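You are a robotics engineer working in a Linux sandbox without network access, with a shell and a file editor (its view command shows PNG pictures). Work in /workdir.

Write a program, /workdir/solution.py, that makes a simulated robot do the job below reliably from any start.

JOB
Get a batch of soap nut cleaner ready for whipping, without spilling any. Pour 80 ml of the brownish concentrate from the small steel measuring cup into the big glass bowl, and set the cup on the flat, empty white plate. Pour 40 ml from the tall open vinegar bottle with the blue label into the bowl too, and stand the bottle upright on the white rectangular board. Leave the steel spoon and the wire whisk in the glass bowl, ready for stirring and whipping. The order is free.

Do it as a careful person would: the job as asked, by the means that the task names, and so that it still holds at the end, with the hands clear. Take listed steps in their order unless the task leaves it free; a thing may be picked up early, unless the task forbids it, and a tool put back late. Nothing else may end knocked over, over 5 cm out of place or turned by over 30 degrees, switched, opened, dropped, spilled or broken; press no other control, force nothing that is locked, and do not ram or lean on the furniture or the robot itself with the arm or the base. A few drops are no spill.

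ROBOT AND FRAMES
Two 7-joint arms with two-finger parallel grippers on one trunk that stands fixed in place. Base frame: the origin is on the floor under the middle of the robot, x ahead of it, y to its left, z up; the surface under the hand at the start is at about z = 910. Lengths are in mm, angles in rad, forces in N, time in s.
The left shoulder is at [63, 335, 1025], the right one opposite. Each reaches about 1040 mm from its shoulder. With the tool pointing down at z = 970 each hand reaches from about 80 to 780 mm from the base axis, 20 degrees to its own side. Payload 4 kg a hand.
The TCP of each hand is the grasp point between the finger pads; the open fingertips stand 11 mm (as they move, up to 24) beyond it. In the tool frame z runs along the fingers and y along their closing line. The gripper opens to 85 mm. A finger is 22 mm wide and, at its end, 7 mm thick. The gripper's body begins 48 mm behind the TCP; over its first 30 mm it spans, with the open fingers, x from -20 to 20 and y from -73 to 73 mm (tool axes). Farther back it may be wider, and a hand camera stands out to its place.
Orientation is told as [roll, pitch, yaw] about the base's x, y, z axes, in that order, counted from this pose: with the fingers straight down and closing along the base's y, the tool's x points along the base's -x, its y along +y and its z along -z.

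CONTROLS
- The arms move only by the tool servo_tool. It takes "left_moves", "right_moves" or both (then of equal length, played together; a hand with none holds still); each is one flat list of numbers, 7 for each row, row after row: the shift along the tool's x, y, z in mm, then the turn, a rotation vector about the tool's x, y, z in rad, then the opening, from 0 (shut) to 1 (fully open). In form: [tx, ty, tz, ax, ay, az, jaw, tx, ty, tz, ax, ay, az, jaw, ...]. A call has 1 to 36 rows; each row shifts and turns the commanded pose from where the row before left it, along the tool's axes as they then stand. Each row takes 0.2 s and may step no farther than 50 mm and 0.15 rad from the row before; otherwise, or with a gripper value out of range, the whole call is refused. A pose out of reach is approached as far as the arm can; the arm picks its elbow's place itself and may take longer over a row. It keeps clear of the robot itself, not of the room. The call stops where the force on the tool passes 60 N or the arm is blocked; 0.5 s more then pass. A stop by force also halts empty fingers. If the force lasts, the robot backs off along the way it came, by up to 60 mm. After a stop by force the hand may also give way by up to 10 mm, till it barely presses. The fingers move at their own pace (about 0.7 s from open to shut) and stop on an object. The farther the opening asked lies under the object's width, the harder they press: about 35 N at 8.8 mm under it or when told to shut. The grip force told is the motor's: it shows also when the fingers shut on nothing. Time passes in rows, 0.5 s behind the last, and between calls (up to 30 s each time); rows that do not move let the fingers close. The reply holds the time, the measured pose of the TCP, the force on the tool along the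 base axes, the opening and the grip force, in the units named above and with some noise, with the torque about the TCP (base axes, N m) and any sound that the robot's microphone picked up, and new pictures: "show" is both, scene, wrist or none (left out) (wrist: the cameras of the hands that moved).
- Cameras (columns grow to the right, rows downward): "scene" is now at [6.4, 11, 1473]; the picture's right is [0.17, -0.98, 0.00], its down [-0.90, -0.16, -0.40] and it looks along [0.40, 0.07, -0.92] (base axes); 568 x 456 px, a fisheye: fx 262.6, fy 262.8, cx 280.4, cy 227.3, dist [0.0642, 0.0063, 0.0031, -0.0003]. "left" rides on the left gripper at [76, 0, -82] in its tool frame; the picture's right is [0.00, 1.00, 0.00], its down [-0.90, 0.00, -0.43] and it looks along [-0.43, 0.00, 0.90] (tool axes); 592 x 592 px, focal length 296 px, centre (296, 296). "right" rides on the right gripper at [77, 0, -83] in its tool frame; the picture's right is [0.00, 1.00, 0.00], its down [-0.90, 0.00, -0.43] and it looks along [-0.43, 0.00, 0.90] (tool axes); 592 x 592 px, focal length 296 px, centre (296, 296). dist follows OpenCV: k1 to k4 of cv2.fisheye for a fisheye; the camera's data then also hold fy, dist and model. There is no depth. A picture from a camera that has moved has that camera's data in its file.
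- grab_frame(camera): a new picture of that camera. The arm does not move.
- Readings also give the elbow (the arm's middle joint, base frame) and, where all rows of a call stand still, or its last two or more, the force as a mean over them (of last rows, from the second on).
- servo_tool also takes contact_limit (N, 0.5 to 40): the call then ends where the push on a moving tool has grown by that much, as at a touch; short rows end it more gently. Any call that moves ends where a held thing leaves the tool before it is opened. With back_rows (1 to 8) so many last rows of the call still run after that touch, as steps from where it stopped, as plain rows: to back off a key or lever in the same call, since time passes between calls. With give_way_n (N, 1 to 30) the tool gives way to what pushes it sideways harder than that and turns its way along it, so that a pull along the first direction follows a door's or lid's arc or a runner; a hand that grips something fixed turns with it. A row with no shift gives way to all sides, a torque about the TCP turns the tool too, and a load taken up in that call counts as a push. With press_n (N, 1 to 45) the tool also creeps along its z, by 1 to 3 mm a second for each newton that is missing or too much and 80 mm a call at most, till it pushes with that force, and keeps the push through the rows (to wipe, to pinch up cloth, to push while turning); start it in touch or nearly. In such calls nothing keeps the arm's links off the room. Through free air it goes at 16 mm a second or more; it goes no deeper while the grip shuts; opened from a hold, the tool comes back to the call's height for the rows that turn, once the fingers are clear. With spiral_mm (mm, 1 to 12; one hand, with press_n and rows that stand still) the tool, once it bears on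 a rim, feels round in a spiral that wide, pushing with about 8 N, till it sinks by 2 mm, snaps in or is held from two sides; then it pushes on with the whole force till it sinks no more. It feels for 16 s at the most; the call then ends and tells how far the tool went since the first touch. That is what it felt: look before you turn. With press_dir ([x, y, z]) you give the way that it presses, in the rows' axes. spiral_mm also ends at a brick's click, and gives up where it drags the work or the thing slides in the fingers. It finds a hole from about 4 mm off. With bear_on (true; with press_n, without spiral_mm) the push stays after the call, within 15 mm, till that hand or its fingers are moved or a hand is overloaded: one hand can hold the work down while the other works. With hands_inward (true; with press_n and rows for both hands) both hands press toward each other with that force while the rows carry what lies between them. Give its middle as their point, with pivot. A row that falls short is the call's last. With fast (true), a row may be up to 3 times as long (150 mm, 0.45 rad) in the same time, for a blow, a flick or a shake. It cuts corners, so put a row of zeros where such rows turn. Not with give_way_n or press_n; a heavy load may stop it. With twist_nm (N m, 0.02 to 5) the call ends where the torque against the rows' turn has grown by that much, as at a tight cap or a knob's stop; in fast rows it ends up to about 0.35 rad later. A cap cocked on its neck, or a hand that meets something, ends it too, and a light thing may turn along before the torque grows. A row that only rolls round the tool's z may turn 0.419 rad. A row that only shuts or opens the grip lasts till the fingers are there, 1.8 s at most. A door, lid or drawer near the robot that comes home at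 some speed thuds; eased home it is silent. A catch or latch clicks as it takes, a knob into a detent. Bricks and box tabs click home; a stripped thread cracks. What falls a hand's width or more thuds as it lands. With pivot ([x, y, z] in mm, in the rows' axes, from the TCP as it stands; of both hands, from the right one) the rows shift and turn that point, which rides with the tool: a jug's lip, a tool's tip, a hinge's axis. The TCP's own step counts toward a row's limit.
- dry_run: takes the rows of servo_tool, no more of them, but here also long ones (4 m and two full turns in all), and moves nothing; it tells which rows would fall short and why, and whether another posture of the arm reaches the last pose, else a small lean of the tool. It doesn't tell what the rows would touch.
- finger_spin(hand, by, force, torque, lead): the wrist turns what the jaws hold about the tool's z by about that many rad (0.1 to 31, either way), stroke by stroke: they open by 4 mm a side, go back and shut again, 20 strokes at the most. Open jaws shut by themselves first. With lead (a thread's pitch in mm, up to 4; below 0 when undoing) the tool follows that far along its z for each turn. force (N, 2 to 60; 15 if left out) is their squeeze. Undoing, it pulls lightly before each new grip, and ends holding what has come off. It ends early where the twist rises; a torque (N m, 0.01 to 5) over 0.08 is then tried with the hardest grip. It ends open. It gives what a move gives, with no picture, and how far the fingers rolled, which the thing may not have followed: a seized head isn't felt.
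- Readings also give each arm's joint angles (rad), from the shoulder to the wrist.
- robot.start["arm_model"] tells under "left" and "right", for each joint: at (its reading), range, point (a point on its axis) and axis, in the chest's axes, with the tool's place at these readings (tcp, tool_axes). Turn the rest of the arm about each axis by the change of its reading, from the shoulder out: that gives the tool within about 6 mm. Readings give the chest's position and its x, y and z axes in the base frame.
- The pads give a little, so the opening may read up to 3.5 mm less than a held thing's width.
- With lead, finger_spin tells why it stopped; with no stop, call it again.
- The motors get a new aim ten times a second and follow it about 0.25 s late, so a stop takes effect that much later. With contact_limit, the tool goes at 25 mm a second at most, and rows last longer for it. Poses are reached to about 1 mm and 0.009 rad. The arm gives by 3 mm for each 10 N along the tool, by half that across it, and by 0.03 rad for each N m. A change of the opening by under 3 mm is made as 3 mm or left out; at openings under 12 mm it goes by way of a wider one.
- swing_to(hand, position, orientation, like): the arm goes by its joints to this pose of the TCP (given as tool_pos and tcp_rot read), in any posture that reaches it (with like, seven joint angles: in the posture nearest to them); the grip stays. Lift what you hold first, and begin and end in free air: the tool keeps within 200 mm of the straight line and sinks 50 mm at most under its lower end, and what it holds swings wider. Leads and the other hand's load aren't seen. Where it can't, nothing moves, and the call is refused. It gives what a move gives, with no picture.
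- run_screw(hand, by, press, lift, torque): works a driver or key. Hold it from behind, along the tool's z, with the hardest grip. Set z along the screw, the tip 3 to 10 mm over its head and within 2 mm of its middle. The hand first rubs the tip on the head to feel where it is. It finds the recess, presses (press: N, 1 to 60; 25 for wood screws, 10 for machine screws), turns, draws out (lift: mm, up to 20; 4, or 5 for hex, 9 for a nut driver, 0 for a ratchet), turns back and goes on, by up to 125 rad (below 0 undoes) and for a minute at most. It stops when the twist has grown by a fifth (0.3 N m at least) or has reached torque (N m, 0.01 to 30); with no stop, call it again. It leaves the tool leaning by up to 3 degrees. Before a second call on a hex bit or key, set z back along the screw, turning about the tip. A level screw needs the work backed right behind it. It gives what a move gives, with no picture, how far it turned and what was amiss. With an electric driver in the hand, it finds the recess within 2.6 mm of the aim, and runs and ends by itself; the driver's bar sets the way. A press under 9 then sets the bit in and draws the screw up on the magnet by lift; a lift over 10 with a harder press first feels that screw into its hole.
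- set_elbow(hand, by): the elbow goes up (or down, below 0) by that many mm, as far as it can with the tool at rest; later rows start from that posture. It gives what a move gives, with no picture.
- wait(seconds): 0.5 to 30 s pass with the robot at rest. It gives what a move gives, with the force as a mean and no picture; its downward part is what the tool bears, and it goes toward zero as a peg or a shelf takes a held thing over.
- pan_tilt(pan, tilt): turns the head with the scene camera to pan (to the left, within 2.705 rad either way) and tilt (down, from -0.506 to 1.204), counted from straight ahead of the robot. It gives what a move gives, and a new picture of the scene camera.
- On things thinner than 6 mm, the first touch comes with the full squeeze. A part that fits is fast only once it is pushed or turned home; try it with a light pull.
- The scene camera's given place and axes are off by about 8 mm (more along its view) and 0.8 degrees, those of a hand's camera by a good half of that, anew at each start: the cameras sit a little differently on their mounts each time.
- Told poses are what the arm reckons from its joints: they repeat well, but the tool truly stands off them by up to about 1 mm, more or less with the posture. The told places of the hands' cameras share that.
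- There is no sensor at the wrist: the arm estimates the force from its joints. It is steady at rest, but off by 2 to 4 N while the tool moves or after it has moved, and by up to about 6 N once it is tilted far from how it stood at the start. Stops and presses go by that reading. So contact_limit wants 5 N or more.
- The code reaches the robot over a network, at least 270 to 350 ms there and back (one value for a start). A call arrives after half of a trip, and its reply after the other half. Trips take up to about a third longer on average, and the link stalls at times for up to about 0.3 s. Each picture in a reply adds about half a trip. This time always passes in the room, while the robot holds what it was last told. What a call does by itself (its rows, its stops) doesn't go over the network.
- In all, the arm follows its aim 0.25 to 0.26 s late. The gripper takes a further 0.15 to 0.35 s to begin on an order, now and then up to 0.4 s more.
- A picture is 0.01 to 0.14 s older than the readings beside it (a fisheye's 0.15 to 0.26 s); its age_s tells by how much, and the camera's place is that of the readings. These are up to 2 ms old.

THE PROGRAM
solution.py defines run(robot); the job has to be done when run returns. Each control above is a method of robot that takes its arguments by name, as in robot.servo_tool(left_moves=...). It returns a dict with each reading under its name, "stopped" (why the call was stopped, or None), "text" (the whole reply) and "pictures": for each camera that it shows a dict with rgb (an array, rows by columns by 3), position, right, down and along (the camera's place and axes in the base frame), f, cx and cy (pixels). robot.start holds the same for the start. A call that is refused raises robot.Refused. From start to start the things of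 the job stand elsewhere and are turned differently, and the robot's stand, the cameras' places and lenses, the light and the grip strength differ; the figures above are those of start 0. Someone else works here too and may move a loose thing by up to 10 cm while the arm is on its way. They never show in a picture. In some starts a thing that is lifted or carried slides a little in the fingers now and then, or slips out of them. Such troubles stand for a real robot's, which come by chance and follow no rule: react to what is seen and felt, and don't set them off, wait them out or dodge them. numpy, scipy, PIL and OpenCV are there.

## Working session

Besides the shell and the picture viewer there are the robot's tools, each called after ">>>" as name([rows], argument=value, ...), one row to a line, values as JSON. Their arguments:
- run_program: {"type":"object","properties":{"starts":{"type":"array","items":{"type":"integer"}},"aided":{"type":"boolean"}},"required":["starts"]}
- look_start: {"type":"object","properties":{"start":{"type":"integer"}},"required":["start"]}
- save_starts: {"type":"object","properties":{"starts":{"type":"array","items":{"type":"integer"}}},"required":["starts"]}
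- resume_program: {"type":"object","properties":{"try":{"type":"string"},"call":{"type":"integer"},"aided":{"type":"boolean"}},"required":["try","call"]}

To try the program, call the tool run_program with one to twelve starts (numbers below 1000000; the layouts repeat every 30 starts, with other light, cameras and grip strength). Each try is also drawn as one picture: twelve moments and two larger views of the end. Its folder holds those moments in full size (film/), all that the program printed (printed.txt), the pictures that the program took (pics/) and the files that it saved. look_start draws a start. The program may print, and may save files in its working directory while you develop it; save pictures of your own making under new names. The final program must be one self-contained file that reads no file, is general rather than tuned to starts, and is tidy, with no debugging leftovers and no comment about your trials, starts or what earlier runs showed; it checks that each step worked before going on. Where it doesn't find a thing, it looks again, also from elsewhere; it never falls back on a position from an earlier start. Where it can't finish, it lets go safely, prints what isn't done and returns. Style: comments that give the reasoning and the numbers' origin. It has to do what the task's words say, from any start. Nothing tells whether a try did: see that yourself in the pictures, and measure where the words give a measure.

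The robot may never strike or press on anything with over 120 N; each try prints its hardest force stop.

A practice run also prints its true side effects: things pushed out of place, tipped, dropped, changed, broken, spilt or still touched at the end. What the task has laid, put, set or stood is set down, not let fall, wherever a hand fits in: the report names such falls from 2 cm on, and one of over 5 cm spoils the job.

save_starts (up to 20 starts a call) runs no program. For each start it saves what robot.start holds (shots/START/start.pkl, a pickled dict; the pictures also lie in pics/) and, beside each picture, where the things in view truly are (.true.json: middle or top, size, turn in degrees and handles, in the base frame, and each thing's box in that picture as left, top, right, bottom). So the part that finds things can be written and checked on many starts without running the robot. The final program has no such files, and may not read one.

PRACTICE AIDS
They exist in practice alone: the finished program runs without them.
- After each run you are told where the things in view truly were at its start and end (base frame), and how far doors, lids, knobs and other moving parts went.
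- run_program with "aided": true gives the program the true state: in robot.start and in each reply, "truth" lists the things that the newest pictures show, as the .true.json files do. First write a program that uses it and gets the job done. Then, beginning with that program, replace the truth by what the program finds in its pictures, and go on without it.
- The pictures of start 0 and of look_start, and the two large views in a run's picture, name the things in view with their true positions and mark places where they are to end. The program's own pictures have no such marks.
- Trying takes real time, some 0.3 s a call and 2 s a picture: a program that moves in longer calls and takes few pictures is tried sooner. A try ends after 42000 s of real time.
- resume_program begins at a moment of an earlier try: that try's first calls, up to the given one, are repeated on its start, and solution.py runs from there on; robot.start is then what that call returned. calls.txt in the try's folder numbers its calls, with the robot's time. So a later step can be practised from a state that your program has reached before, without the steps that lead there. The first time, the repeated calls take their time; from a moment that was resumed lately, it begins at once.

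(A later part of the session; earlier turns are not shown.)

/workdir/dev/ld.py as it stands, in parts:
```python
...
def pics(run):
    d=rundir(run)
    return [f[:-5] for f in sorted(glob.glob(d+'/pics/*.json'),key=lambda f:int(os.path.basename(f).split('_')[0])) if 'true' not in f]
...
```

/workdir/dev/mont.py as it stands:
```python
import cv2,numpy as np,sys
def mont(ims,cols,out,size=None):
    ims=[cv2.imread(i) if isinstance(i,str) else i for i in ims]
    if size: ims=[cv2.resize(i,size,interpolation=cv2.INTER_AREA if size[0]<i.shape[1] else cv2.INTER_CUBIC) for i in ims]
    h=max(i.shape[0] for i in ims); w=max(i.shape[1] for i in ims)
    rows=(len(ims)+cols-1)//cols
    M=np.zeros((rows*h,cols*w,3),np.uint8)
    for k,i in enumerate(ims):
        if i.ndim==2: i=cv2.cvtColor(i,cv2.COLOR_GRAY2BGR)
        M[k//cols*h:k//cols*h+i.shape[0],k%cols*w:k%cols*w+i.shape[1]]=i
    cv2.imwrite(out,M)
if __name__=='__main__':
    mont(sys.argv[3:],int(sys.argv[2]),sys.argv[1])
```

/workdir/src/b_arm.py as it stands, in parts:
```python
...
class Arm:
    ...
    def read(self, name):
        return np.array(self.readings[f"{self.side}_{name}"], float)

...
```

```bash
cd /workdir && for s in 0 1 2 20 21 5 8 11; do echo "=== $s"; awk '/^CALL (18|19|20|21|22|25) /{print substr($0,1,170)} /TRUE (1[89]|2[0-6]) measuring/{print}' runs/008_start$s/log.txt | head -12; done; head -30 runs/008_start5/calls.txt | cut -c1-200; ls runs/008_start5
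```

```text
=== 0
CALL 18 t=60.3 real=95 close_in<take servo_tool right [350.0 -171.7 959.6] q[-1.1 0.7 -1.4 2.2 -0.2 0.6 1.6] F[0.1 1.7 -0.4] gap 45.2  
CALL 19 t=60.3 real=96 close_in<take grab_frame right PIC 10
CALL 20 t=62.9 real=99 take<empty_out servo_tool right [350.3 -171.9 959.7] q[-1.1 0.7 -1.4 2.2 -0.2 0.6 1.6] F[-0.3 1.9 -0.1] gap 18.3  
CALL 21 t=66.1 real=114 take<empty_out servo_tool right [350.5 -171.6 1092.1] q[-1.4 0.5 -1.7 2.0 -0.3 1.0 1.4] F[0.4 1.6 -3.7] gap 18.3  
  TRUE 21 measuring cup [351.0, -142.0, 1068.0] -90.0 1 [1041.0, 1095.0]
CALL 22 t=67.8 real=128 reach<watch_bowl servo_tool left [590.9 223.5 1082.0] q[-0.8 0.7 -1.1 1.5 -0.1 1.0 1.2] F[-2.9 -0.3 0.0] gap 85.3  
  TRUE 22 measuring cup [351.0, -142.0, 1068.0] -90.0 0 [1042.0, 1094.0]
CALL 25 t=73.2 real=167 pour<empty_out servo_tool right [633.6 -22.8 1091.7] q[-0.2 0.6 -0.8 1.4 -0.1 0.7 0.7] F[0.9 0.8 -2.3] gap 18.3  
  TRUE 25 measuring cup [648.0, 2.0, 1067.0] -120.0 0 [1041.0, 1094.0]
  TRUE 26 measuring cup [646.0, 7.0, 1057.0] -121.0 12 [1015.0, 1099.0]
=== 1
CALL 18 t=60.7 real=105 close_in<take servo_tool right [299.7 -171.6 959.4] q[-1.3 0.8 -1.6 2.4 0.2 0.6 1.2] F[0.2 -0.6 2.1] gap 45.1  
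CALL 19 t=60.7 real=106 close_in<take grab_frame right PIC 10
CALL 20 t=63.4 real=109 take<empty_out servo_tool right [299.7 -171.6 959.5] q[-1.3 0.8 -1.6 2.4 0.2 0.6 1.2] F[-0.2 -0.6 2.1] gap 18.5  
CALL 21 t=66.7 real=161 take<empty_out servo_tool right [300.0 -172.2 1092.0] q[-1.5 0.7 -2.0 2.1 -0.0 1.0 1.0] F[1.1 -1.1 -1.0] gap 18.5  
  TRUE 21 measuring cup [300.0, -143.0, 1068.0] -90.0 0 [1042.0, 1095.0]
CALL 22 t=68.4 real=164 reach<watch_bowl servo_tool left [540.2 221.1 1082.1] q[-1.0 0.6 -1.3 1.6 -0.1 0.9 1.2] F[-0.1 0.8 0.9] gap 85.3  
CALL 25 t=74.2 real=216 pour<empty_out servo_tool right [583.1 -22.7 1090.5] q[-0.4 0.5 -1.1 1.6 0.1 0.6 0.6] F[4.0 -1.3 -0.5] gap 18.1  
  TRUE 25 measuring cup [594.0, -4.0, 1057.0] -120.0 13 [1012.0, 1102.0]
  TRUE 26 measuring cup [591.0, 3.0, 1050.0] -123.0 21 [992.0, 1107.0]
=== 2
CALL 18 t=64.3 real=102 close_in<take servo_tool right [399.6 -120.4 959.6] q[-0.9 0.8 -1.3 2.1 -0.1 0.6 1.4] F[2.1 4.0 2.4] gap 45.2  
CALL 19 t=64.3 real=103 close_in<take grab_frame right PIC 10
CALL 20 t=67.0 real=106 take<empty_out servo_tool right [399.8 -120.6 959.8] q[-0.9 0.8 -1.3 2.1 -0.1 0.6 1.4] F[1.5 3.9 2.3] gap 18.1  
CALL 21 t=70.2 real=132 take<empty_out servo_tool right [399.6 -121.0 1092.1] q[-1.1 0.6 -1.6 1.8 -0.2 0.9 1.3] F[1.7 3.6 -2.2] gap 18.1  
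  TRUE 21 measuring cup [400.0, -93.0, 1068.0] -90.0 0 [1042.0, 1095.0]
CALL 22 t=72.6 real=166 reach<watch_bowl servo_tool left [640.3 273.4 1081.6] q[-0.8 0.7 -1.0 1.2 -0.1 1.1 1.2] F[2.2 -1.3 2.1] gap 85.3  
CALL 25 t=78.3 real=229 pour<empty_out servo_tool right [683.3 30.2 1093.0] q[-0.1 0.7 -0.8 1.2 0.1 0.7 0.6] F[0.5 1.6 -0.9] gap 18.1  
  TRUE 25 measuring cup [698.0, 55.0, 1069.0] -120.0 0 [1043.0, 1096.0]
  TRUE 26 measuring cup [695.0, 59.0, 1059.0] -120.0 12 [1018.0, 1099.0]
=== 20
CALL 18 t=62.0 real=103 close_in<take servo_tool right [299.4 -219.7 959.8] q[-1.4 0.7 -1.5 2.3 -0.2 0.7 1.7] F[0.3 -0.3 -0.1] gap 45.4  
CALL 19 t=62.0 real=104 close_in<take grab_frame right PIC 10
CALL 20 t=64.7 real=107 take<empty_out servo_tool right [299.7 -219.8 959.9] q[-1.4 0.7 -1.5 2.3 -0.2 0.7 1.7] F[0.0 -0.3 -0.2] gap 18.0  
  TRUE 20 measuring cup [300.0, -192.0, 936.0] -91.0 0 [910.0, 962.0]
CALL 21 t=68.0 real=157 take<empty_out servo_tool right [299.8 -221.0 1092.4] q[-1.8 0.5 -1.9 2.0 -0.3 1.2 1.6] F[-0.3 -0.6 -2.3] gap 18.0  
  TRUE 21 measuring cup [300.0, -194.0, 1068.0] -91.0 1 [1041.0, 1095.0]
CALL 22 t=69.7 real=163 reach<watch_bowl servo_tool left [539.0 170.8 1080.9] q[-0.9 0.6 -1.3 1.7 -0.1 0.8 1.1] F[-0.3 -0.7 1.6] gap 85.3  
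CALL 25 t=76.4 real=234 pour<empty_out servo_tool right [643.5 -55.0 1092.3] q[-0.3 0.9 -1.0 0.9 -0.0 1.3 1.2] F[-1.1 0.0 -2.4] gap 18.0  
  TRUE 25 measuring cup [644.0, -32.0, 1063.0] -90.0 7 [1027.0, 1099.0]
  TRUE 26 measuring cup [640.0, -31.0, 1052.0] -92.0 18 [1000.0, 1103.0]
=== 21
CALL 18 t=61.0 real=104 close_in<take servo_tool right [301.3 -220.0 959.0] q[-1.4 0.7 -1.4 2.3 -0.2 0.7 1.7] F[-1.9 2.4 1.4] gap 45.2  
CALL 19 t=61.0 real=106 close_in<take grab_frame right PIC 10
CALL 20 t=63.6 real=109 take<empty_out servo_tool right [301.5 -220.3 959.1] q[-1.4 0.7 -1.4 2.3 -0.2 0.7 1.7] F[-1.9 2.0 1.3] gap 18.0  
CALL 21 t=66.9 real=145 take<empty_out servo_tool right [301.3 -221.1 1091.8] q[-1.7 0.5 -1.8 2.0 -0.3 1.2 1.6] F[-1.9 1.7 -0.8] gap 18.0  
  TRUE 21 measuring cup [301.0, -194.0, 1068.0] -90.0 0 [1042.0, 1095.0]
CALL 22 t=68.6 real=148 reach<watch_bowl servo_tool left [539.7 172.2 1081.7] q[-0.9 0.6 -1.3 1.6 -0.1 0.9 1.1] F[1.7 0.9 -0.1] gap 85.3  
  TRUE 22 measuring cup [301.0, -193.0, 1068.0] -90.0 0 [1042.0, 1095.0]
CALL 25 t=75.2 real=218 pour<empty_out servo_tool right [645.4 -55.3 1093.7] q[-0.3 0.9 -1.0 0.9 -0.0 1.3 1.2] F[-2.0 2.1 -0.4] gap 18.0  
  TRUE 25 measuring cup [645.0, -28.0, 1070.0] -89.0 1 [1044.0, 1097.0]
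  TRUE 26 measuring cup [639.0, -25.0, 1060.0] -90.0 12 [1018.0, 1101.0]
=== 5
CALL 18 t=60.2 real=106 close_in<take servo_tool right [298.2 -173.5 959.7] q[-1.3 0.8 -1.6 2.4 0.2 0.6 1.2] F[2.1 1.3 -0.7] gap 45.2  
CALL 19 t=60.2 real=107 close_in<take grab_frame right PIC 10
CALL 20 t=62.7 real=110 take<empty_out servo_tool right [298.3 -173.5 959.8] q[-1.3 0.8 -1.6 2.4 0.2 0.6 1.2] F[1.7 1.0 -0.8] gap 18.2  
  TRUE 20 measuring cup [299.0, -142.0, 936.0] -91.0 0 [910.0, 962.0]
CALL 21 t=65.9 real=189 take<empty_out servo_tool right [298.6 -172.7 1092.2] q[-1.5 0.7 -2.0 2.1 -0.0 1.0 1.0] F[1.1 -0.2 -2.9] gap 18.2  
  TRUE 21 measuring cup [299.0, -161.0, 1048.0] -91.0 31 [983.0, 1113.0]
CALL 22 t=67.7 real=244 reach<watch_bowl servo_tool left [541.3 221.5 1081.6] q[-1.0 0.6 -1.3 1.6 -0.1 0.9 1.2] F[1.4 -1.4 -1.3] gap 85.1  
  TRUE 22 measuring cup [300.0, -161.0, 1048.0] -91.0 31 [983.0, 1113.0]
CALL 25 t=73.5 real=353 pour<empty_out servo_tool right [616.9 -21.0 1090.7] q[-0.4 0.8 -1.1 1.3 0.2 0.9 0.8] F[1.7 -1.8 -1.1] gap 18.2  
  TRUE 25 measuring cup [621.0, -11.0, 1046.0] -105.0 31 [981.0, 1112.0]
  TRUE 26 measuring cup [619.0, -10.0, 1037.0] -113.0 40 [959.0, 1115.0]
=== 8
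CALL 18 t=60.3 real=102 close_in<take servo_tool right [350.1 -223.1 960.2] q[-1.3 0.7 -1.3 2.2 -0.2 0.8 1.7] F[-1.0 0.2 2.1] gap 45.3  
CALL 19 t=60.3 real=103 close_in<take grab_frame right PIC 10
CALL 20 t=62.8 real=106 take<empty_out servo_tool right [350.0 -223.2 960.4] q[-1.3 0.7 -1.3 2.2 -0.2 0.8 1.7] F[-1.8 0.1 2.3] gap 18.4  
CALL 21 t=66.0 real=117 take<empty_out servo_tool right [350.4 -223.1 1092.3] q[-1.5 0.5 -1.6 1.9 -0.3 1.2 1.6] F[-1.0 0.2 -1.4] gap 18.4  
  TRUE 21 measuring cup [351.0, -192.0, 1068.0] -90.0 1 [1041.0, 1095.0]
CALL 22 t=67.7 real=130 reach<watch_bowl servo_tool left [590.1 171.4 1082.4] q[-0.7 0.6 -1.1 1.5 -0.1 0.9 1.1] F[-1.8 0.2 1.3] gap 85.1  
  TRUE 22 measuring cup [350.0, -192.0, 1067.0] -90.0 1 [1040.0, 1094.0]
CALL 25 t=73.3 real=248 pour<empty_out servo_tool right [633.8 -74.4 1091.9] q[-0.4 0.6 -0.9 1.4 -0.2 0.7 0.9] F[0.2 -2.3 -0.5] gap 18.4  
  TRUE 25 measuring cup [642.0, -60.0, 1052.0] -120.0 24 [995.0, 1109.0]
  TRUE 26 measuring cup [642.0, -59.0, 1046.0] -125.0 31 [977.0, 1115.0]
=== 11
CALL 18 t=62.7 real=103 close_in<take servo_tool right [398.7 -169.0 959.6] q[-1.0 0.7 -1.3 2.1 -0.1 0.7 1.5] F[-1.6 1.9 -1.3] gap 45.2  
CALL 19 t=62.7 real=104 close_in<take grab_frame right PIC 10
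CALL 20 t=65.4 real=107 take<empty_out servo_tool right [399.0 -169.1 959.8] q[-1.0 0.7 -1.3 2.1 -0.1 0.7 1.5] F[-1.8 1.9 -1.0] gap 18.0  
  TRUE 20 measuring cup [399.0, -142.0, 936.0] -91.0 0 [910.0, 962.0]
CALL 21 t=68.7 real=192 take<empty_out servo_tool right [399.1 -170.3 1092.2] q[-1.2 0.5 -1.5 1.8 -0.2 1.0 1.4] F[-1.8 1.3 -4.9] gap 18.0  
  TRUE 21 measuring cup [399.0, -163.0, 1049.0] -91.0 33 [982.0, 1115.0]
CALL 22 t=70.6 real=240 reach<watch_bowl servo_tool left [641.5 221.6 1082.7] q[-0.7 0.7 -1.0 1.3 -0.1 1.1 1.2] F[-0.8 -0.9 -1.5] gap 85.2  
  TRUE 22 measuring cup [399.0, -163.0, 1049.0] -91.0 32 [982.0, 1115.0]
CALL 25 t=76.7 real=382 pour<empty_out servo_tool right [684.3 -23.6 1093.0] q[-0.2 0.7 -0.8 1.2 -0.0 0.8 0.7] F[-2.1 -1.4 -0.8] gap 18.0  
  TRUE 25 measuring cup [687.0, -19.0, 1051.0] -120.0 33 [984.0, 1117.0]
  TRUE 26 measuring cup [686.0, -15.0, 1043.0] -128.0 40 [965.0, 1120.0]
1 9.3 s swing_to
2 9.6 s grab_frame
3 17.3 s swing_to
4 17.6 s grab_frame
5 22.4 s swing_to
6 22.7 s grab_frame
7 27.0 s swing_to
8 27.3 s grab_frame
9 45.3 s swing_to
10 46.3 s servo_tool
11 46.6 s grab_frame
12 49.4 s swing_to
13 51.4 s servo_tool
14 51.7 s grab_frame
15 55.1 s servo_tool
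16 57.7 s servo_tool
17 58.0 s grab_frame
18 60.2 s servo_tool
19 60.5 s grab_frame
20 62.7 s servo_tool
21 65.9 s servo_tool
22 67.7 s servo_tool
23 68.0 s grab_frame
24 68.5 s grab_frame
25 73.5 s servo_tool
26 75.5 s servo_tool
27 75.9 s grab_frame
28 77.9 s wait
29 78.2 s grab_frame
30 79.4 s servo_tool
calls.txt
film
film.png
log.txt
pics
printed.txt
solution.py
```

```bash
cd /workdir && python - <<'E'
exec(open('dev/ld.py').read())
ims=[]
for s in (0,5,8):
    P=pics((8,s))
    for i in (10,12):
        ims.append(cv2.imread(P[i]+'.png')); print(s,i,P[i])
mont(ims,3,'v/a.png',(500,500))
E
```

```text
0 10 /workdir/runs/008_start0/pics/026_right
0 12 /workdir/runs/008_start0/pics/033_right
5 10 /workdir/runs/008_start5/pics/025_right
5 12 /workdir/runs/008_start5/pics/032_right
8 10 /workdir/runs/008_start8/pics/027_right
8 12 /workdir/runs/008_start8/pics/033_right
```

View /workdir/v/a.png

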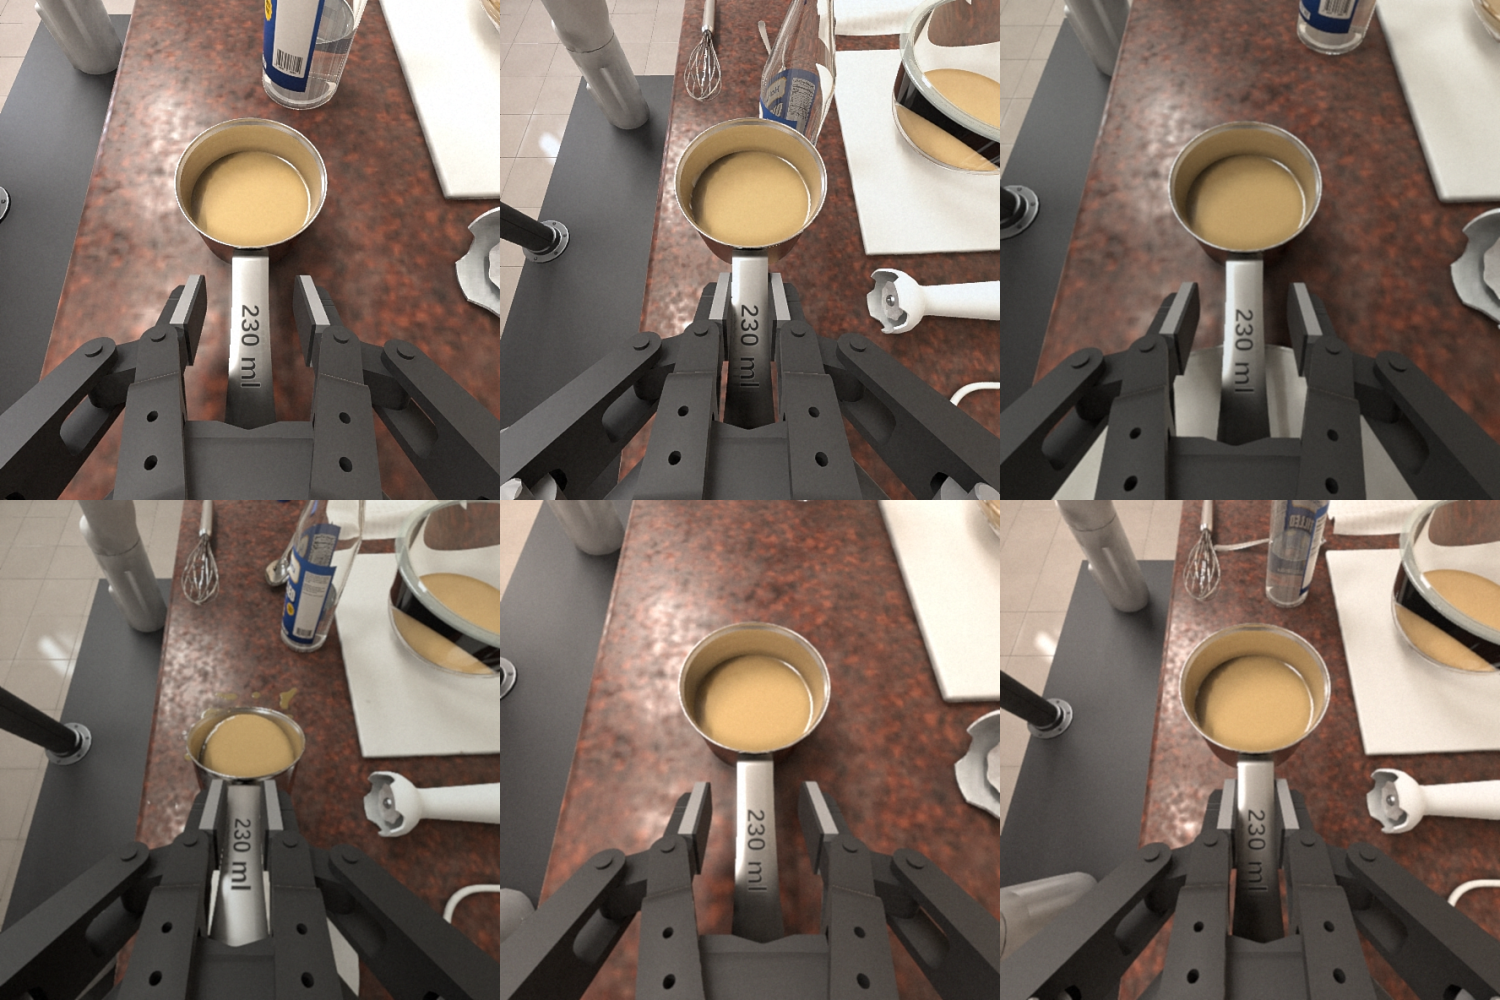

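```bash
cd /workdir && for s in 0 1 2 20 21 5 8 11; do echo "=== $s"; grep -E "^CALL|TRUE [0-9]+ vinegar|TROUBLE" runs/008_start$s/log.txt | awk '/^CALL/{c=$0; split($0,a," "); fn=a[5]} /vinegar/{ if (fn !~ /dose/ && fn!="") {sub(/q\[[^]]*\]/,"",c); sub(/real=[0-9]*/,"",c); sub(/servo_tool/,"",c); sub(/TRUE [0-9]+ vinegar bottle/,""); print substr(c,6,110), $0}}' | grep -v -E "calm_volume|surface<" | head -12; done
```

```text
=== 0
132 t=194.4  take<empty_out  right [392.2 35.7 1009.2]  F[-0.3 1.7 -2.3] gap 63.1      [392.0, 34.0, 1027.0] -115.0 0 [910.0, 1143.0]
133 t=197.6  take<empty_out  right [391.8 35.5 1143.1]  F[0.0 0.2 -9.1] gap 63.1      [392.0, 34.0, 1160.0] -115.0 0 [1044.0, 1277.0]
137 t=204.8  pour<empty_out  right [674.1 -45.3 1142.5]  F[-2.8 2.1 -7.0] gap 63.1      [674.0, -47.0, 1159.0] -138.0 0 [1043.0, 1276.0]
138 t=210.7  tip<pour  right [669.6 -31.6 1084.6]  F[0.3 -1.9 -3.8] gap 63.1      [665.0, -18.0, 1094.0] -151.0 60 [997.0, 1190.0]
182 t=248.5  tip<pour  right [668.4 -25.1 1075.6]  F[-0.3 0.8 -0.4] gap 63.1      [663.0, -9.0, 1079.0] -161.0 81 [1017.0, 1141.0]
183 t=252.3  pour<empty_out wait right [668.4 -24.8 1075.3]  F[-0.3 0.9 -0.4] gap 63.1      [663.0, -8.0, 1078.0] -161.0 81 [1016.0, 1140.0]
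195 t=265.3  tip<pour  right [668.4 -24.5 1075.4]  F[0.4 -1.3 -3.2] gap 63.1      [663.0, -8.0, 1078.0] -161.0 81 [1017.0, 1139.0]
202 t=278.0  tip<pour  right [674.2 -46.1 1142.5]  F[-0.5 0.3 -5.7] gap 63.1      [674.0, -48.0, 1159.0] -139.0 0 [1043.0, 1276.0]
203 t=279.7  reach<watch_bowl  left [590.4 222.3 1210.3]  F[-2.1 -0.9 -0.5] gap 85.3      [674.0, -47.0, 1159.0] -139.0 0 [1043.0, 1276.0]
207 t=286.0  stand<do_bottle  right [531.2 -42.6 1048.5]  F[-1.8 2.0 -5.5] gap 63.1      [531.0, -44.0, 1066.0] -130.0 0 [949.0, 1182.0]
209 t=290.5  set_down<do_bottle  right [531.4 -42.3 1018.7]  F[0.1 1.0 -7.6] gap 63.1      [530.0, -43.0, 1036.0] -130.0 0 [919.0, 1152.0]
210 t=292.4  set_down<do_bottle  right [531.3 -42.3 1018.7]  F[-1.2 1.0 -1.9] gap 68.0      [530.0, -43.0, 1034.0] -130.0 0 [918.0, 1151.0]
=== 1
127 t=201.4  take<empty_out  right [233.8 11.1 1010.1]  F[-0.7 -1.1 1.6] gap 65.1      [234.0, 11.0, 1027.0] 26.0 0 [910.0, 1143.0]
128 t=204.8  take<empty_out  right [233.6 10.5 1143.8]  F[-1.0 0.1 -4.5] gap 65.1      [234.0, 10.0, 1160.0] 26.0 0 [1044.0, 1277.0]
129 t=206.5  reach<watch_bowl  left [540.4 219.4 1081.9]  F[-0.8 1.3 1.1] gap 85.3      [233.0, 10.0, 1160.0] 26.0 0 [1043.0, 1276.0]
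132 t=213.1  pour<empty_out  right [623.4 -46.0 1142.9]  F[-0.6 2.0 -3.3] gap 64.9      [623.0, -46.0, 1157.0] -42.0 0 [1041.0, 1274.0]
133 t=218.4  tip<pour  right [619.4 -31.2 1084.1]  F[1.6 0.6 -3.8] gap 64.5      [616.0, -20.0, 1091.0] -22.0 60 [993.0, 1188.0]
175 t=257.5  tip<pour  right [617.6 -26.0 1075.9]  F[1.3 0.0 -5.8] gap 64.5      [614.0, -13.0, 1078.0] 0.0 79 [1012.0, 1145.0]
176 t=261.4  pour<empty_out wait right [617.5 -25.1 1075.4]  F[1.7 -0.7 -6.1] gap 64.5      [614.0, -12.0, 1078.0] -1.0 79 [1012.0, 1145.0]
186 t=272.9  tip<pour  right [617.9 -25.6 1075.5]  F[1.5 -0.7 -5.6] gap 64.5      [614.0, -12.0, 1078.0] 0.0 80 [1012.0, 1143.0]
191 t=283.7  tip<pour  right [623.5 -46.5 1142.8]  F[1.2 0.0 -4.2] gap 64.5      [623.0, -47.0, 1157.0] -42.0 0 [1040.0, 1274.0]
192 t=285.4  reach<watch_bowl  left [540.5 221.2 1210.2]  F[-0.8 0.9 -1.1] gap 85.3      [623.0, -46.0, 1157.0] -42.0 0 [1040.0, 1274.0]
196 t=292.0  stand<do_bottle  right [479.8 -41.9 1048.1]  F[1.2 1.7 -1.9] gap 64.5      [480.0, -42.0, 1062.0] -34.0 0 [946.0, 1179.0]
197 t=292.0  held_pose<set_down grab_frame right PIC 92    [479.0, -42.0, 1062.0] -34.0 0 [945.0, 1179.0]
=== 2
137 t=209.0  take<empty_out  right [392.5 288.8 1009.9]  F[2.8 4.4 1.2] gap 64.8      [392.0, 289.0, 1027.0] -109.0 0 [910.0, 1143.0]
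138 t=212.2  take<empty_out  right [392.4 288.1 1143.6]  F[2.4 4.1 -5.0] gap 64.8      [392.0, 288.0, 1160.0] -109.0 0 [1044.0, 1277.0]
142 t=220.7  pour<empty_out  right [724.2 5.9 1140.9]  F[0.9 3.0 -3.9] gap 64.8      [724.0, 6.0, 1158.0] -131.0 0 [1041.0, 1274.0]
143 t=225.9  tip<pour  right [720.6 19.8 1083.2]  F[1.0 -0.2 -2.3] gap 64.8      [717.0, 34.0, 1092.0] -147.0 60 [994.0, 1189.0]
185 t=262.4  tip<pour  right [718.2 27.6 1074.0]  F[-0.4 -1.0 -4.3] gap 64.8      [714.0, 44.0, 1077.0] -158.0 80 [1012.0, 1141.0]
196 t=277.9  tip<pour  right [718.1 28.3 1075.0]  F[0.6 0.2 -4.4] gap 64.8      [714.0, 44.0, 1078.0] -159.0 80 [1013.0, 1142.0]
197 t=281.8  pour<empty_out wait right [717.9 28.5 1074.5]  F[0.6 0.5 -4.3] gap 64.8      [714.0, 44.0, 1077.0] -159.0 80 [1013.0, 1142.0]
203 t=290.8  tip<pour  right [724.1 6.3 1142.1]  F[1.8 2.5 -4.1] gap 64.8      [724.0, 7.0, 1159.0] -132.0 0 [1042.0, 1275.0]
208 t=298.9  stand<do_bottle  right [580.2 11.5 1047.3]  F[1.1 4.0 -2.2] gap 64.8      [580.0, 12.0, 1064.0] -124.0 0 [948.0, 1181.0]
209 t=298.9  held_pose<set_down grab_frame right PIC 97    [581.0, 11.0, 1064.0] -124.0 0 [947.0, 1180.0]
210 t=303.4  set_down<do_bottle  right [580.5 11.4 1017.8]  F[2.3 3.3 -2.7] gap 64.8      [580.0, 12.0, 1035.0] -124.0 0 [918.0, 1151.0]
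211 t=305.1  set_down<do_bottle  right [580.6 11.3 1018.0]  F[1.5 3.3 1.1] gap 70.0      [581.0, 11.0, 1034.0] -124.0 0 [918.0, 1151.0]
=== 20
137 t=220.3  take<empty_out  right [389.8 30.3 1010.7]  F[-1.2 0.1 0.0] gap 64.4      [390.0, 31.0, 1027.0] 89.0 0 [910.0, 1143.0]
138 t=223.7  take<empty_out  right [390.3 29.2 1143.9]  F[-0.1 0.0 -5.4] gap 64.4      [391.0, 30.0, 1160.0] 89.0 0 [1043.0, 1276.0]
142 t=231.6  pour<empty_out  right [622.1 -97.1 1143.4]  F[-0.1 -1.1 -4.7] gap 63.7      [623.0, -97.0, 1158.0] 71.0 1 [1041.0, 1275.0]
143 t=236.9  tip<pour  right [618.1 -82.9 1084.0]  F[0.2 -0.5 -6.2] gap 63.7      [616.0, -71.0, 1090.0] 51.0 59 [992.0, 1189.0]
189 t=279.1  tip<pour  right [616.4 -76.4 1075.5]  F[-0.6 -0.1 -5.3] gap 63.7      [614.0, -63.0, 1077.0] 28.0 81 [1013.0, 1141.0]
190 t=283.0  pour<empty_out wait right [616.5 -75.9 1075.5]  F[-0.6 0.0 -5.3] gap 63.7      [614.0, -62.0, 1077.0] 28.0 81 [1013.0, 1141.0]
198 t=293.7  tip<pour  right [616.5 -75.9 1076.4]  F[0.7 1.1 -5.7] gap 63.7      [614.0, -63.0, 1077.0] 28.0 81 [1013.0, 1142.0]
199 t=297.5  pour<empty_out wait right [616.4 -75.5 1076.1]  F[0.5 1.0 -5.7] gap 63.7      [614.0, -62.0, 1077.0] 28.0 81 [1013.0, 1141.0]
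203 t=304.4  tip<pour  right [622.4 -98.1 1142.7]  F[-0.1 1.2 -5.6] gap 63.4      [623.0, -100.0, 1152.0] 71.0 6 [1033.0, 1272.0]
204 t=306.1  reach<watch_bowl  left [539.5 171.3 1210.3]  F[-1.1 -0.4 1.2] gap 85.3      [622.0, -99.0, 1152.0] 71.0 6 [1033.0, 1272.0]
208 t=312.8  stand<do_bottle  right [479.4 -94.5 1048.6]  F[-0.7 0.3 -4.5] gap 63.4      [479.0, -96.0, 1059.0] 79.0 6 [939.0, 1178.0]
209 t=312.8  held_pose<set_down grab_frame right PIC 97    [480.0, -96.0, 1058.0] 79.0 6 [939.0, 1178.0]
=== 21
135 t=202.7  take<empty_out  right [363.0 16.4 1010.5]  F[-0.7 2.9 2.7] gap 65.2      [362.0, 17.0, 1027.0] -79.0 0 [910.0, 1143.0]
136 t=206.0  take<empty_out  right [362.6 15.6 1143.8]  F[-0.1 1.3 -3.1] gap 65.2      [362.0, 16.0, 1159.0] -79.0 0 [1043.0, 1276.0]
140 t=213.1  pour<empty_out  right [623.8 -95.8 1144.0]  F[-2.0 1.6 -1.1] gap 65.2      [623.0, -95.0, 1159.0] -122.0 0 [1043.0, 1276.0]
141 t=218.4  tip<pour  right [620.7 -81.2 1085.1]  F[-2.1 0.0 -1.6] gap 65.2      [617.0, -68.0, 1092.0] -140.0 60 [994.0, 1191.0]
185 t=257.1  tip<pour  right [618.8 -74.9 1076.7]  F[-1.0 -0.1 -3.7] gap 65.2      [615.0, -60.0, 1078.0] -156.0 81 [1014.0, 1143.0]
186 t=261.0  pour<empty_out wait right [618.4 -74.9 1076.4]  F[-1.0 -0.3 -3.9] gap 65.2      [614.0, -60.0, 1078.0] -156.0 81 [1014.0, 1142.0]
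196 t=272.8  tip<pour  right [618.0 -75.1 1076.6]  F[-2.0 -0.4 -2.9] gap 65.2      [614.0, -60.0, 1078.0] -157.0 81 [1014.0, 1142.0]
203 t=285.8  tip<pour  right [624.4 -96.2 1144.9]  F[-2.3 2.7 -1.4] gap 65.2      [624.0, -95.0, 1160.0] -122.0 0 [1044.0, 1277.0]
204 t=287.4  reach<watch_bowl  left [540.2 171.9 1209.3]  F[0.9 -0.2 -0.4] gap 85.3      [623.0, -95.0, 1160.0] -122.0 0 [1043.0, 1276.0]
208 t=294.0  stand<do_bottle  right [480.2 -91.0 1048.8]  F[-3.1 3.2 -1.9] gap 65.2      [480.0, -90.0, 1065.0] -113.0 0 [948.0, 1182.0]
209 t=294.0  held_pose<set_down grab_frame right PIC 98    [480.0, -91.0, 1065.0] -113.0 0 [948.0, 1182.0]
210 t=298.6  set_down<do_bottle  right [481.1 -91.3 1019.9]  F[-1.8 1.1 0.8] gap 65.2      [481.0, -91.0, 1036.0] -113.0 0 [919.0, 1153.0]
=== 5
67 t=134.2  take<empty_out  right [377.8 108.2 1009.8]  F[4.6 0.9 -0.9] gap 65.4      [379.0, 109.0, 1027.0] -100.0 0 [910.0, 1143.0]
68 t=137.4  take<empty_out  right [377.8 107.9 1142.8]  F[4.6 0.0 -7.2] gap 65.4      [379.0, 109.0, 1160.0] -100.0 0 [1043.0, 1276.0]
69 t=139.0  reach<watch_bowl  left [598.1 314.8 1081.2]  F[-0.5 -0.1 -2.3] gap 85.1      [378.0, 109.0, 1160.0] -100.0 0 [1043.0, 1276.0]
72 t=144.4  pour<empty_out  right [679.3 48.8 1142.6]  F[4.0 1.3 -6.1] gap 65.4      [681.0, 49.0, 1159.0] -123.0 0 [1043.0, 1276.0]
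73 t=149.6  tip<pour  right [675.9 62.7 1083.6]  F[4.4 3.9 -5.5] gap 65.4      [673.0, 77.0, 1093.0] -140.0 60 [994.0, 1191.0]
127 t=195.2  tip<pour  right [674.1 69.1 1074.9]  F[5.3 2.3 -6.1] gap 65.4      [671.0, 86.0, 1079.0] -155.0 79 [1010.0, 1147.0]
134 t=207.9  tip<pour  right [679.3 48.4 1141.8]  F[3.9 1.3 -6.4] gap 65.4      [681.0, 49.0, 1159.0] -123.0 0 [1042.0, 1276.0]
135 t=209.4  reach<watch_bowl  left [597.3 315.9 1210.8]  F[1.8 -0.6 -4.1] gap 85.1      [681.0, 48.0, 1159.0] -123.0 0 [1042.0, 1276.0]
139 t=216.4  stand<do_bottle  right [478.2 -41.7 1047.2]  F[3.3 0.7 -5.6] gap 65.4      [479.0, -41.0, 1064.0] -115.0 0 [947.0, 1181.0]
140 t=216.4  held_pose<set_down grab_frame right PIC 63    [480.0, -41.0, 1064.0] -115.0 0 [947.0, 1181.0]
141 t=220.9  set_down<do_bottle  right [478.7 -41.8 1018.0]  F[3.7 0.1 -4.7] gap 65.4      [480.0, -41.0, 1035.0] -115.0 0 [918.0, 1151.0]
142 t=222.7  set_down<do_bottle  right [478.8 -41.7 1018.0]  F[3.8 -0.4 0.3] gap 71.1      [480.0, -41.0, 1034.0] -115.0 0 [918.0, 1151.0]
=== 8
=== 11
101 t=185.1  take<empty_out  right [328.7 220.1 1009.6]  F[-2.6 0.4 -0.8] gap 65.3      [328.0, 218.0, 1027.0] 82.0 0 [910.0, 1143.0]
102 t=188.4  take<empty_out  right [328.0 219.7 1143.2]  F[-1.4 1.3 -6.5] gap 65.3      [327.0, 217.0, 1160.0] 82.0 0 [1043.0, 1276.0]
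103 t=190.1  reach<watch_bowl  left [691.8 299.8 1082.0]  F[-1.6 -0.5 0.4] gap 85.2      [327.0, 217.0, 1159.0] 82.0 0 [1043.0, 1276.0]
110 t=199.1  let_go  right [328.5 219.7 1040.4]  F[-0.9 0.7 -6.1] gap 65.3      [328.0, 217.0, 1057.0] 82.0 0 [941.0, 1174.0]
111 t=202.2  let_go  right [328.6 219.7 1010.4]  F[-1.5 0.9 -6.2] gap 65.3      [328.0, 217.0, 1027.0] 83.0 0 [911.0, 1144.0]
112 t=204.2  let_go  right [328.8 219.7 1010.5]  F[-1.1 0.1 -1.5] gap 85.2      [328.0, 217.0, 1026.0] 82.0 0 [910.0, 1143.0]
```

```bash
cd /workdir && grep -E "VOL" runs/008_start0/log.txt | awk '{print $2,$3,$4,$NF}' | head -82 | paste - - - - ; python - <<'E'
exec(open('dev/ld.py').read())
P=pics((8,0))
mont([P[i]+'.png' for i in (13,30,46,62,70,78)],3,'v/a.png',(500,500))
E
```

```text
25.9 304.4 r0.14 -1	25.9 None tilt -1	25.9 None tilt -1	25.9 300.6 r0.07 -1
25.9 None tilt -1	25.9 304.7 r0.08 -1	45.7 301.1 r0.07 -1	67.8 302.1 r0.06 -1
75.3 302.5 r0.06 -1	77.6 302.5 r0.06 -1	79.2 302.5 r0.06 12	80.7 302.6 r0.07 15.0
82.3 302.6 r0.06 17.9	84.0 302.8 r0.07 20.6	86.0 302.5 r0.07 23.2	87.5 302.5 r0.06 25.7
89.2 302.4 r0.05 28.1	90.7 302.2 r0.06 30.4	92.3 303.4 r0.06 32.6	93.9 308.1 r0.07 34.9
95.5 318.9 r0.11 37.2	97.0 314.5 r0.08 37.7	98.7 319.2 r0.09 38.7	100.3 334.2 r0.09 40.6
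102.0 339.8 r0.17 41.4	103.7 337.0 r0.09 40.6	105.3 337.6 r0.06 41.1	107.0 337.8 r0.05 43.5
108.7 341.3 r0.06 46.0	110.2 354.1 r0.08 48.5	111.8 353.8 r0.09 48.6	113.3 355.7 r0.05 47.8
114.9 354.4 r0.05 47.3	116.4 357.1 r0.04 49.9	118.0 363.2 r0.06 52.7	119.6 366.5 r0.11 53.6
121.1 367.8 r0.07 52.9	122.7 367.4 r0.07 52.3	124.3 367.7 r0.06 53.5	126.0 368.3 r0.05 55.6
127.8 369.9 r0.06 57.8	129.3 376.4 r0.06 59.7	130.9 377.0 r0.05 59.2	132.4 377.6 r0.06 58.8
134.0 377.7 r0.05 58.5	135.5 377.7 r0.05 59.7	137.1 378.8 r0.06 61.0	138.6 381.0 r0.06 62.2
140.1 381.2 r0.06 62.3	146.4 381.2 r0.05 -1	148.8 381.1 r0.06 -1	153.8 378.8 r0.06 -1
179.1 380.1 r0.05 -1	199.2 382.6 r0.05 -1	210.7 381.4 r0.05 -1	213.1 381.6 r0.05 -1
215.3 381.3 r0.05 60	217.1 381.0 r0.05 64.0	218.9 381.0 r0.05 67.8	220.7 381.0 r0.05 71.3
222.3 381.7 r0.05 74.6	223.9 381.5 r0.05 77.7	225.4 381.8 r0.05 80.3	227.0 381.6 r0.05 82.5
228.6 381.5 r0.05 84.3	230.2 381.4 r0.06 85.8	231.8 381.6 r0.05 87.0	233.3 381.4 r0.05 88.0
234.9 381.5 r0.05 88.9	236.5 381.4 r0.05 89.8	238.2 382.3 r0.05 90.7	239.7 385.0 r0.06 91.6
241.2 388.3 r0.07 92.5	242.7 402.2 r0.11 93.3	244.3 408.6 r0.14 93.0	246.0 416.1 r0.09 92.9
252.3 418.3 r0.06 -1	254.7 417.6 r0.07 -1	257.0 417.6 r0.07 -1	259.5 420.5 r0.05 92.9
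261.1 419.9 r0.07 93.1	262.6 424.2 r0.08 93.4		
```

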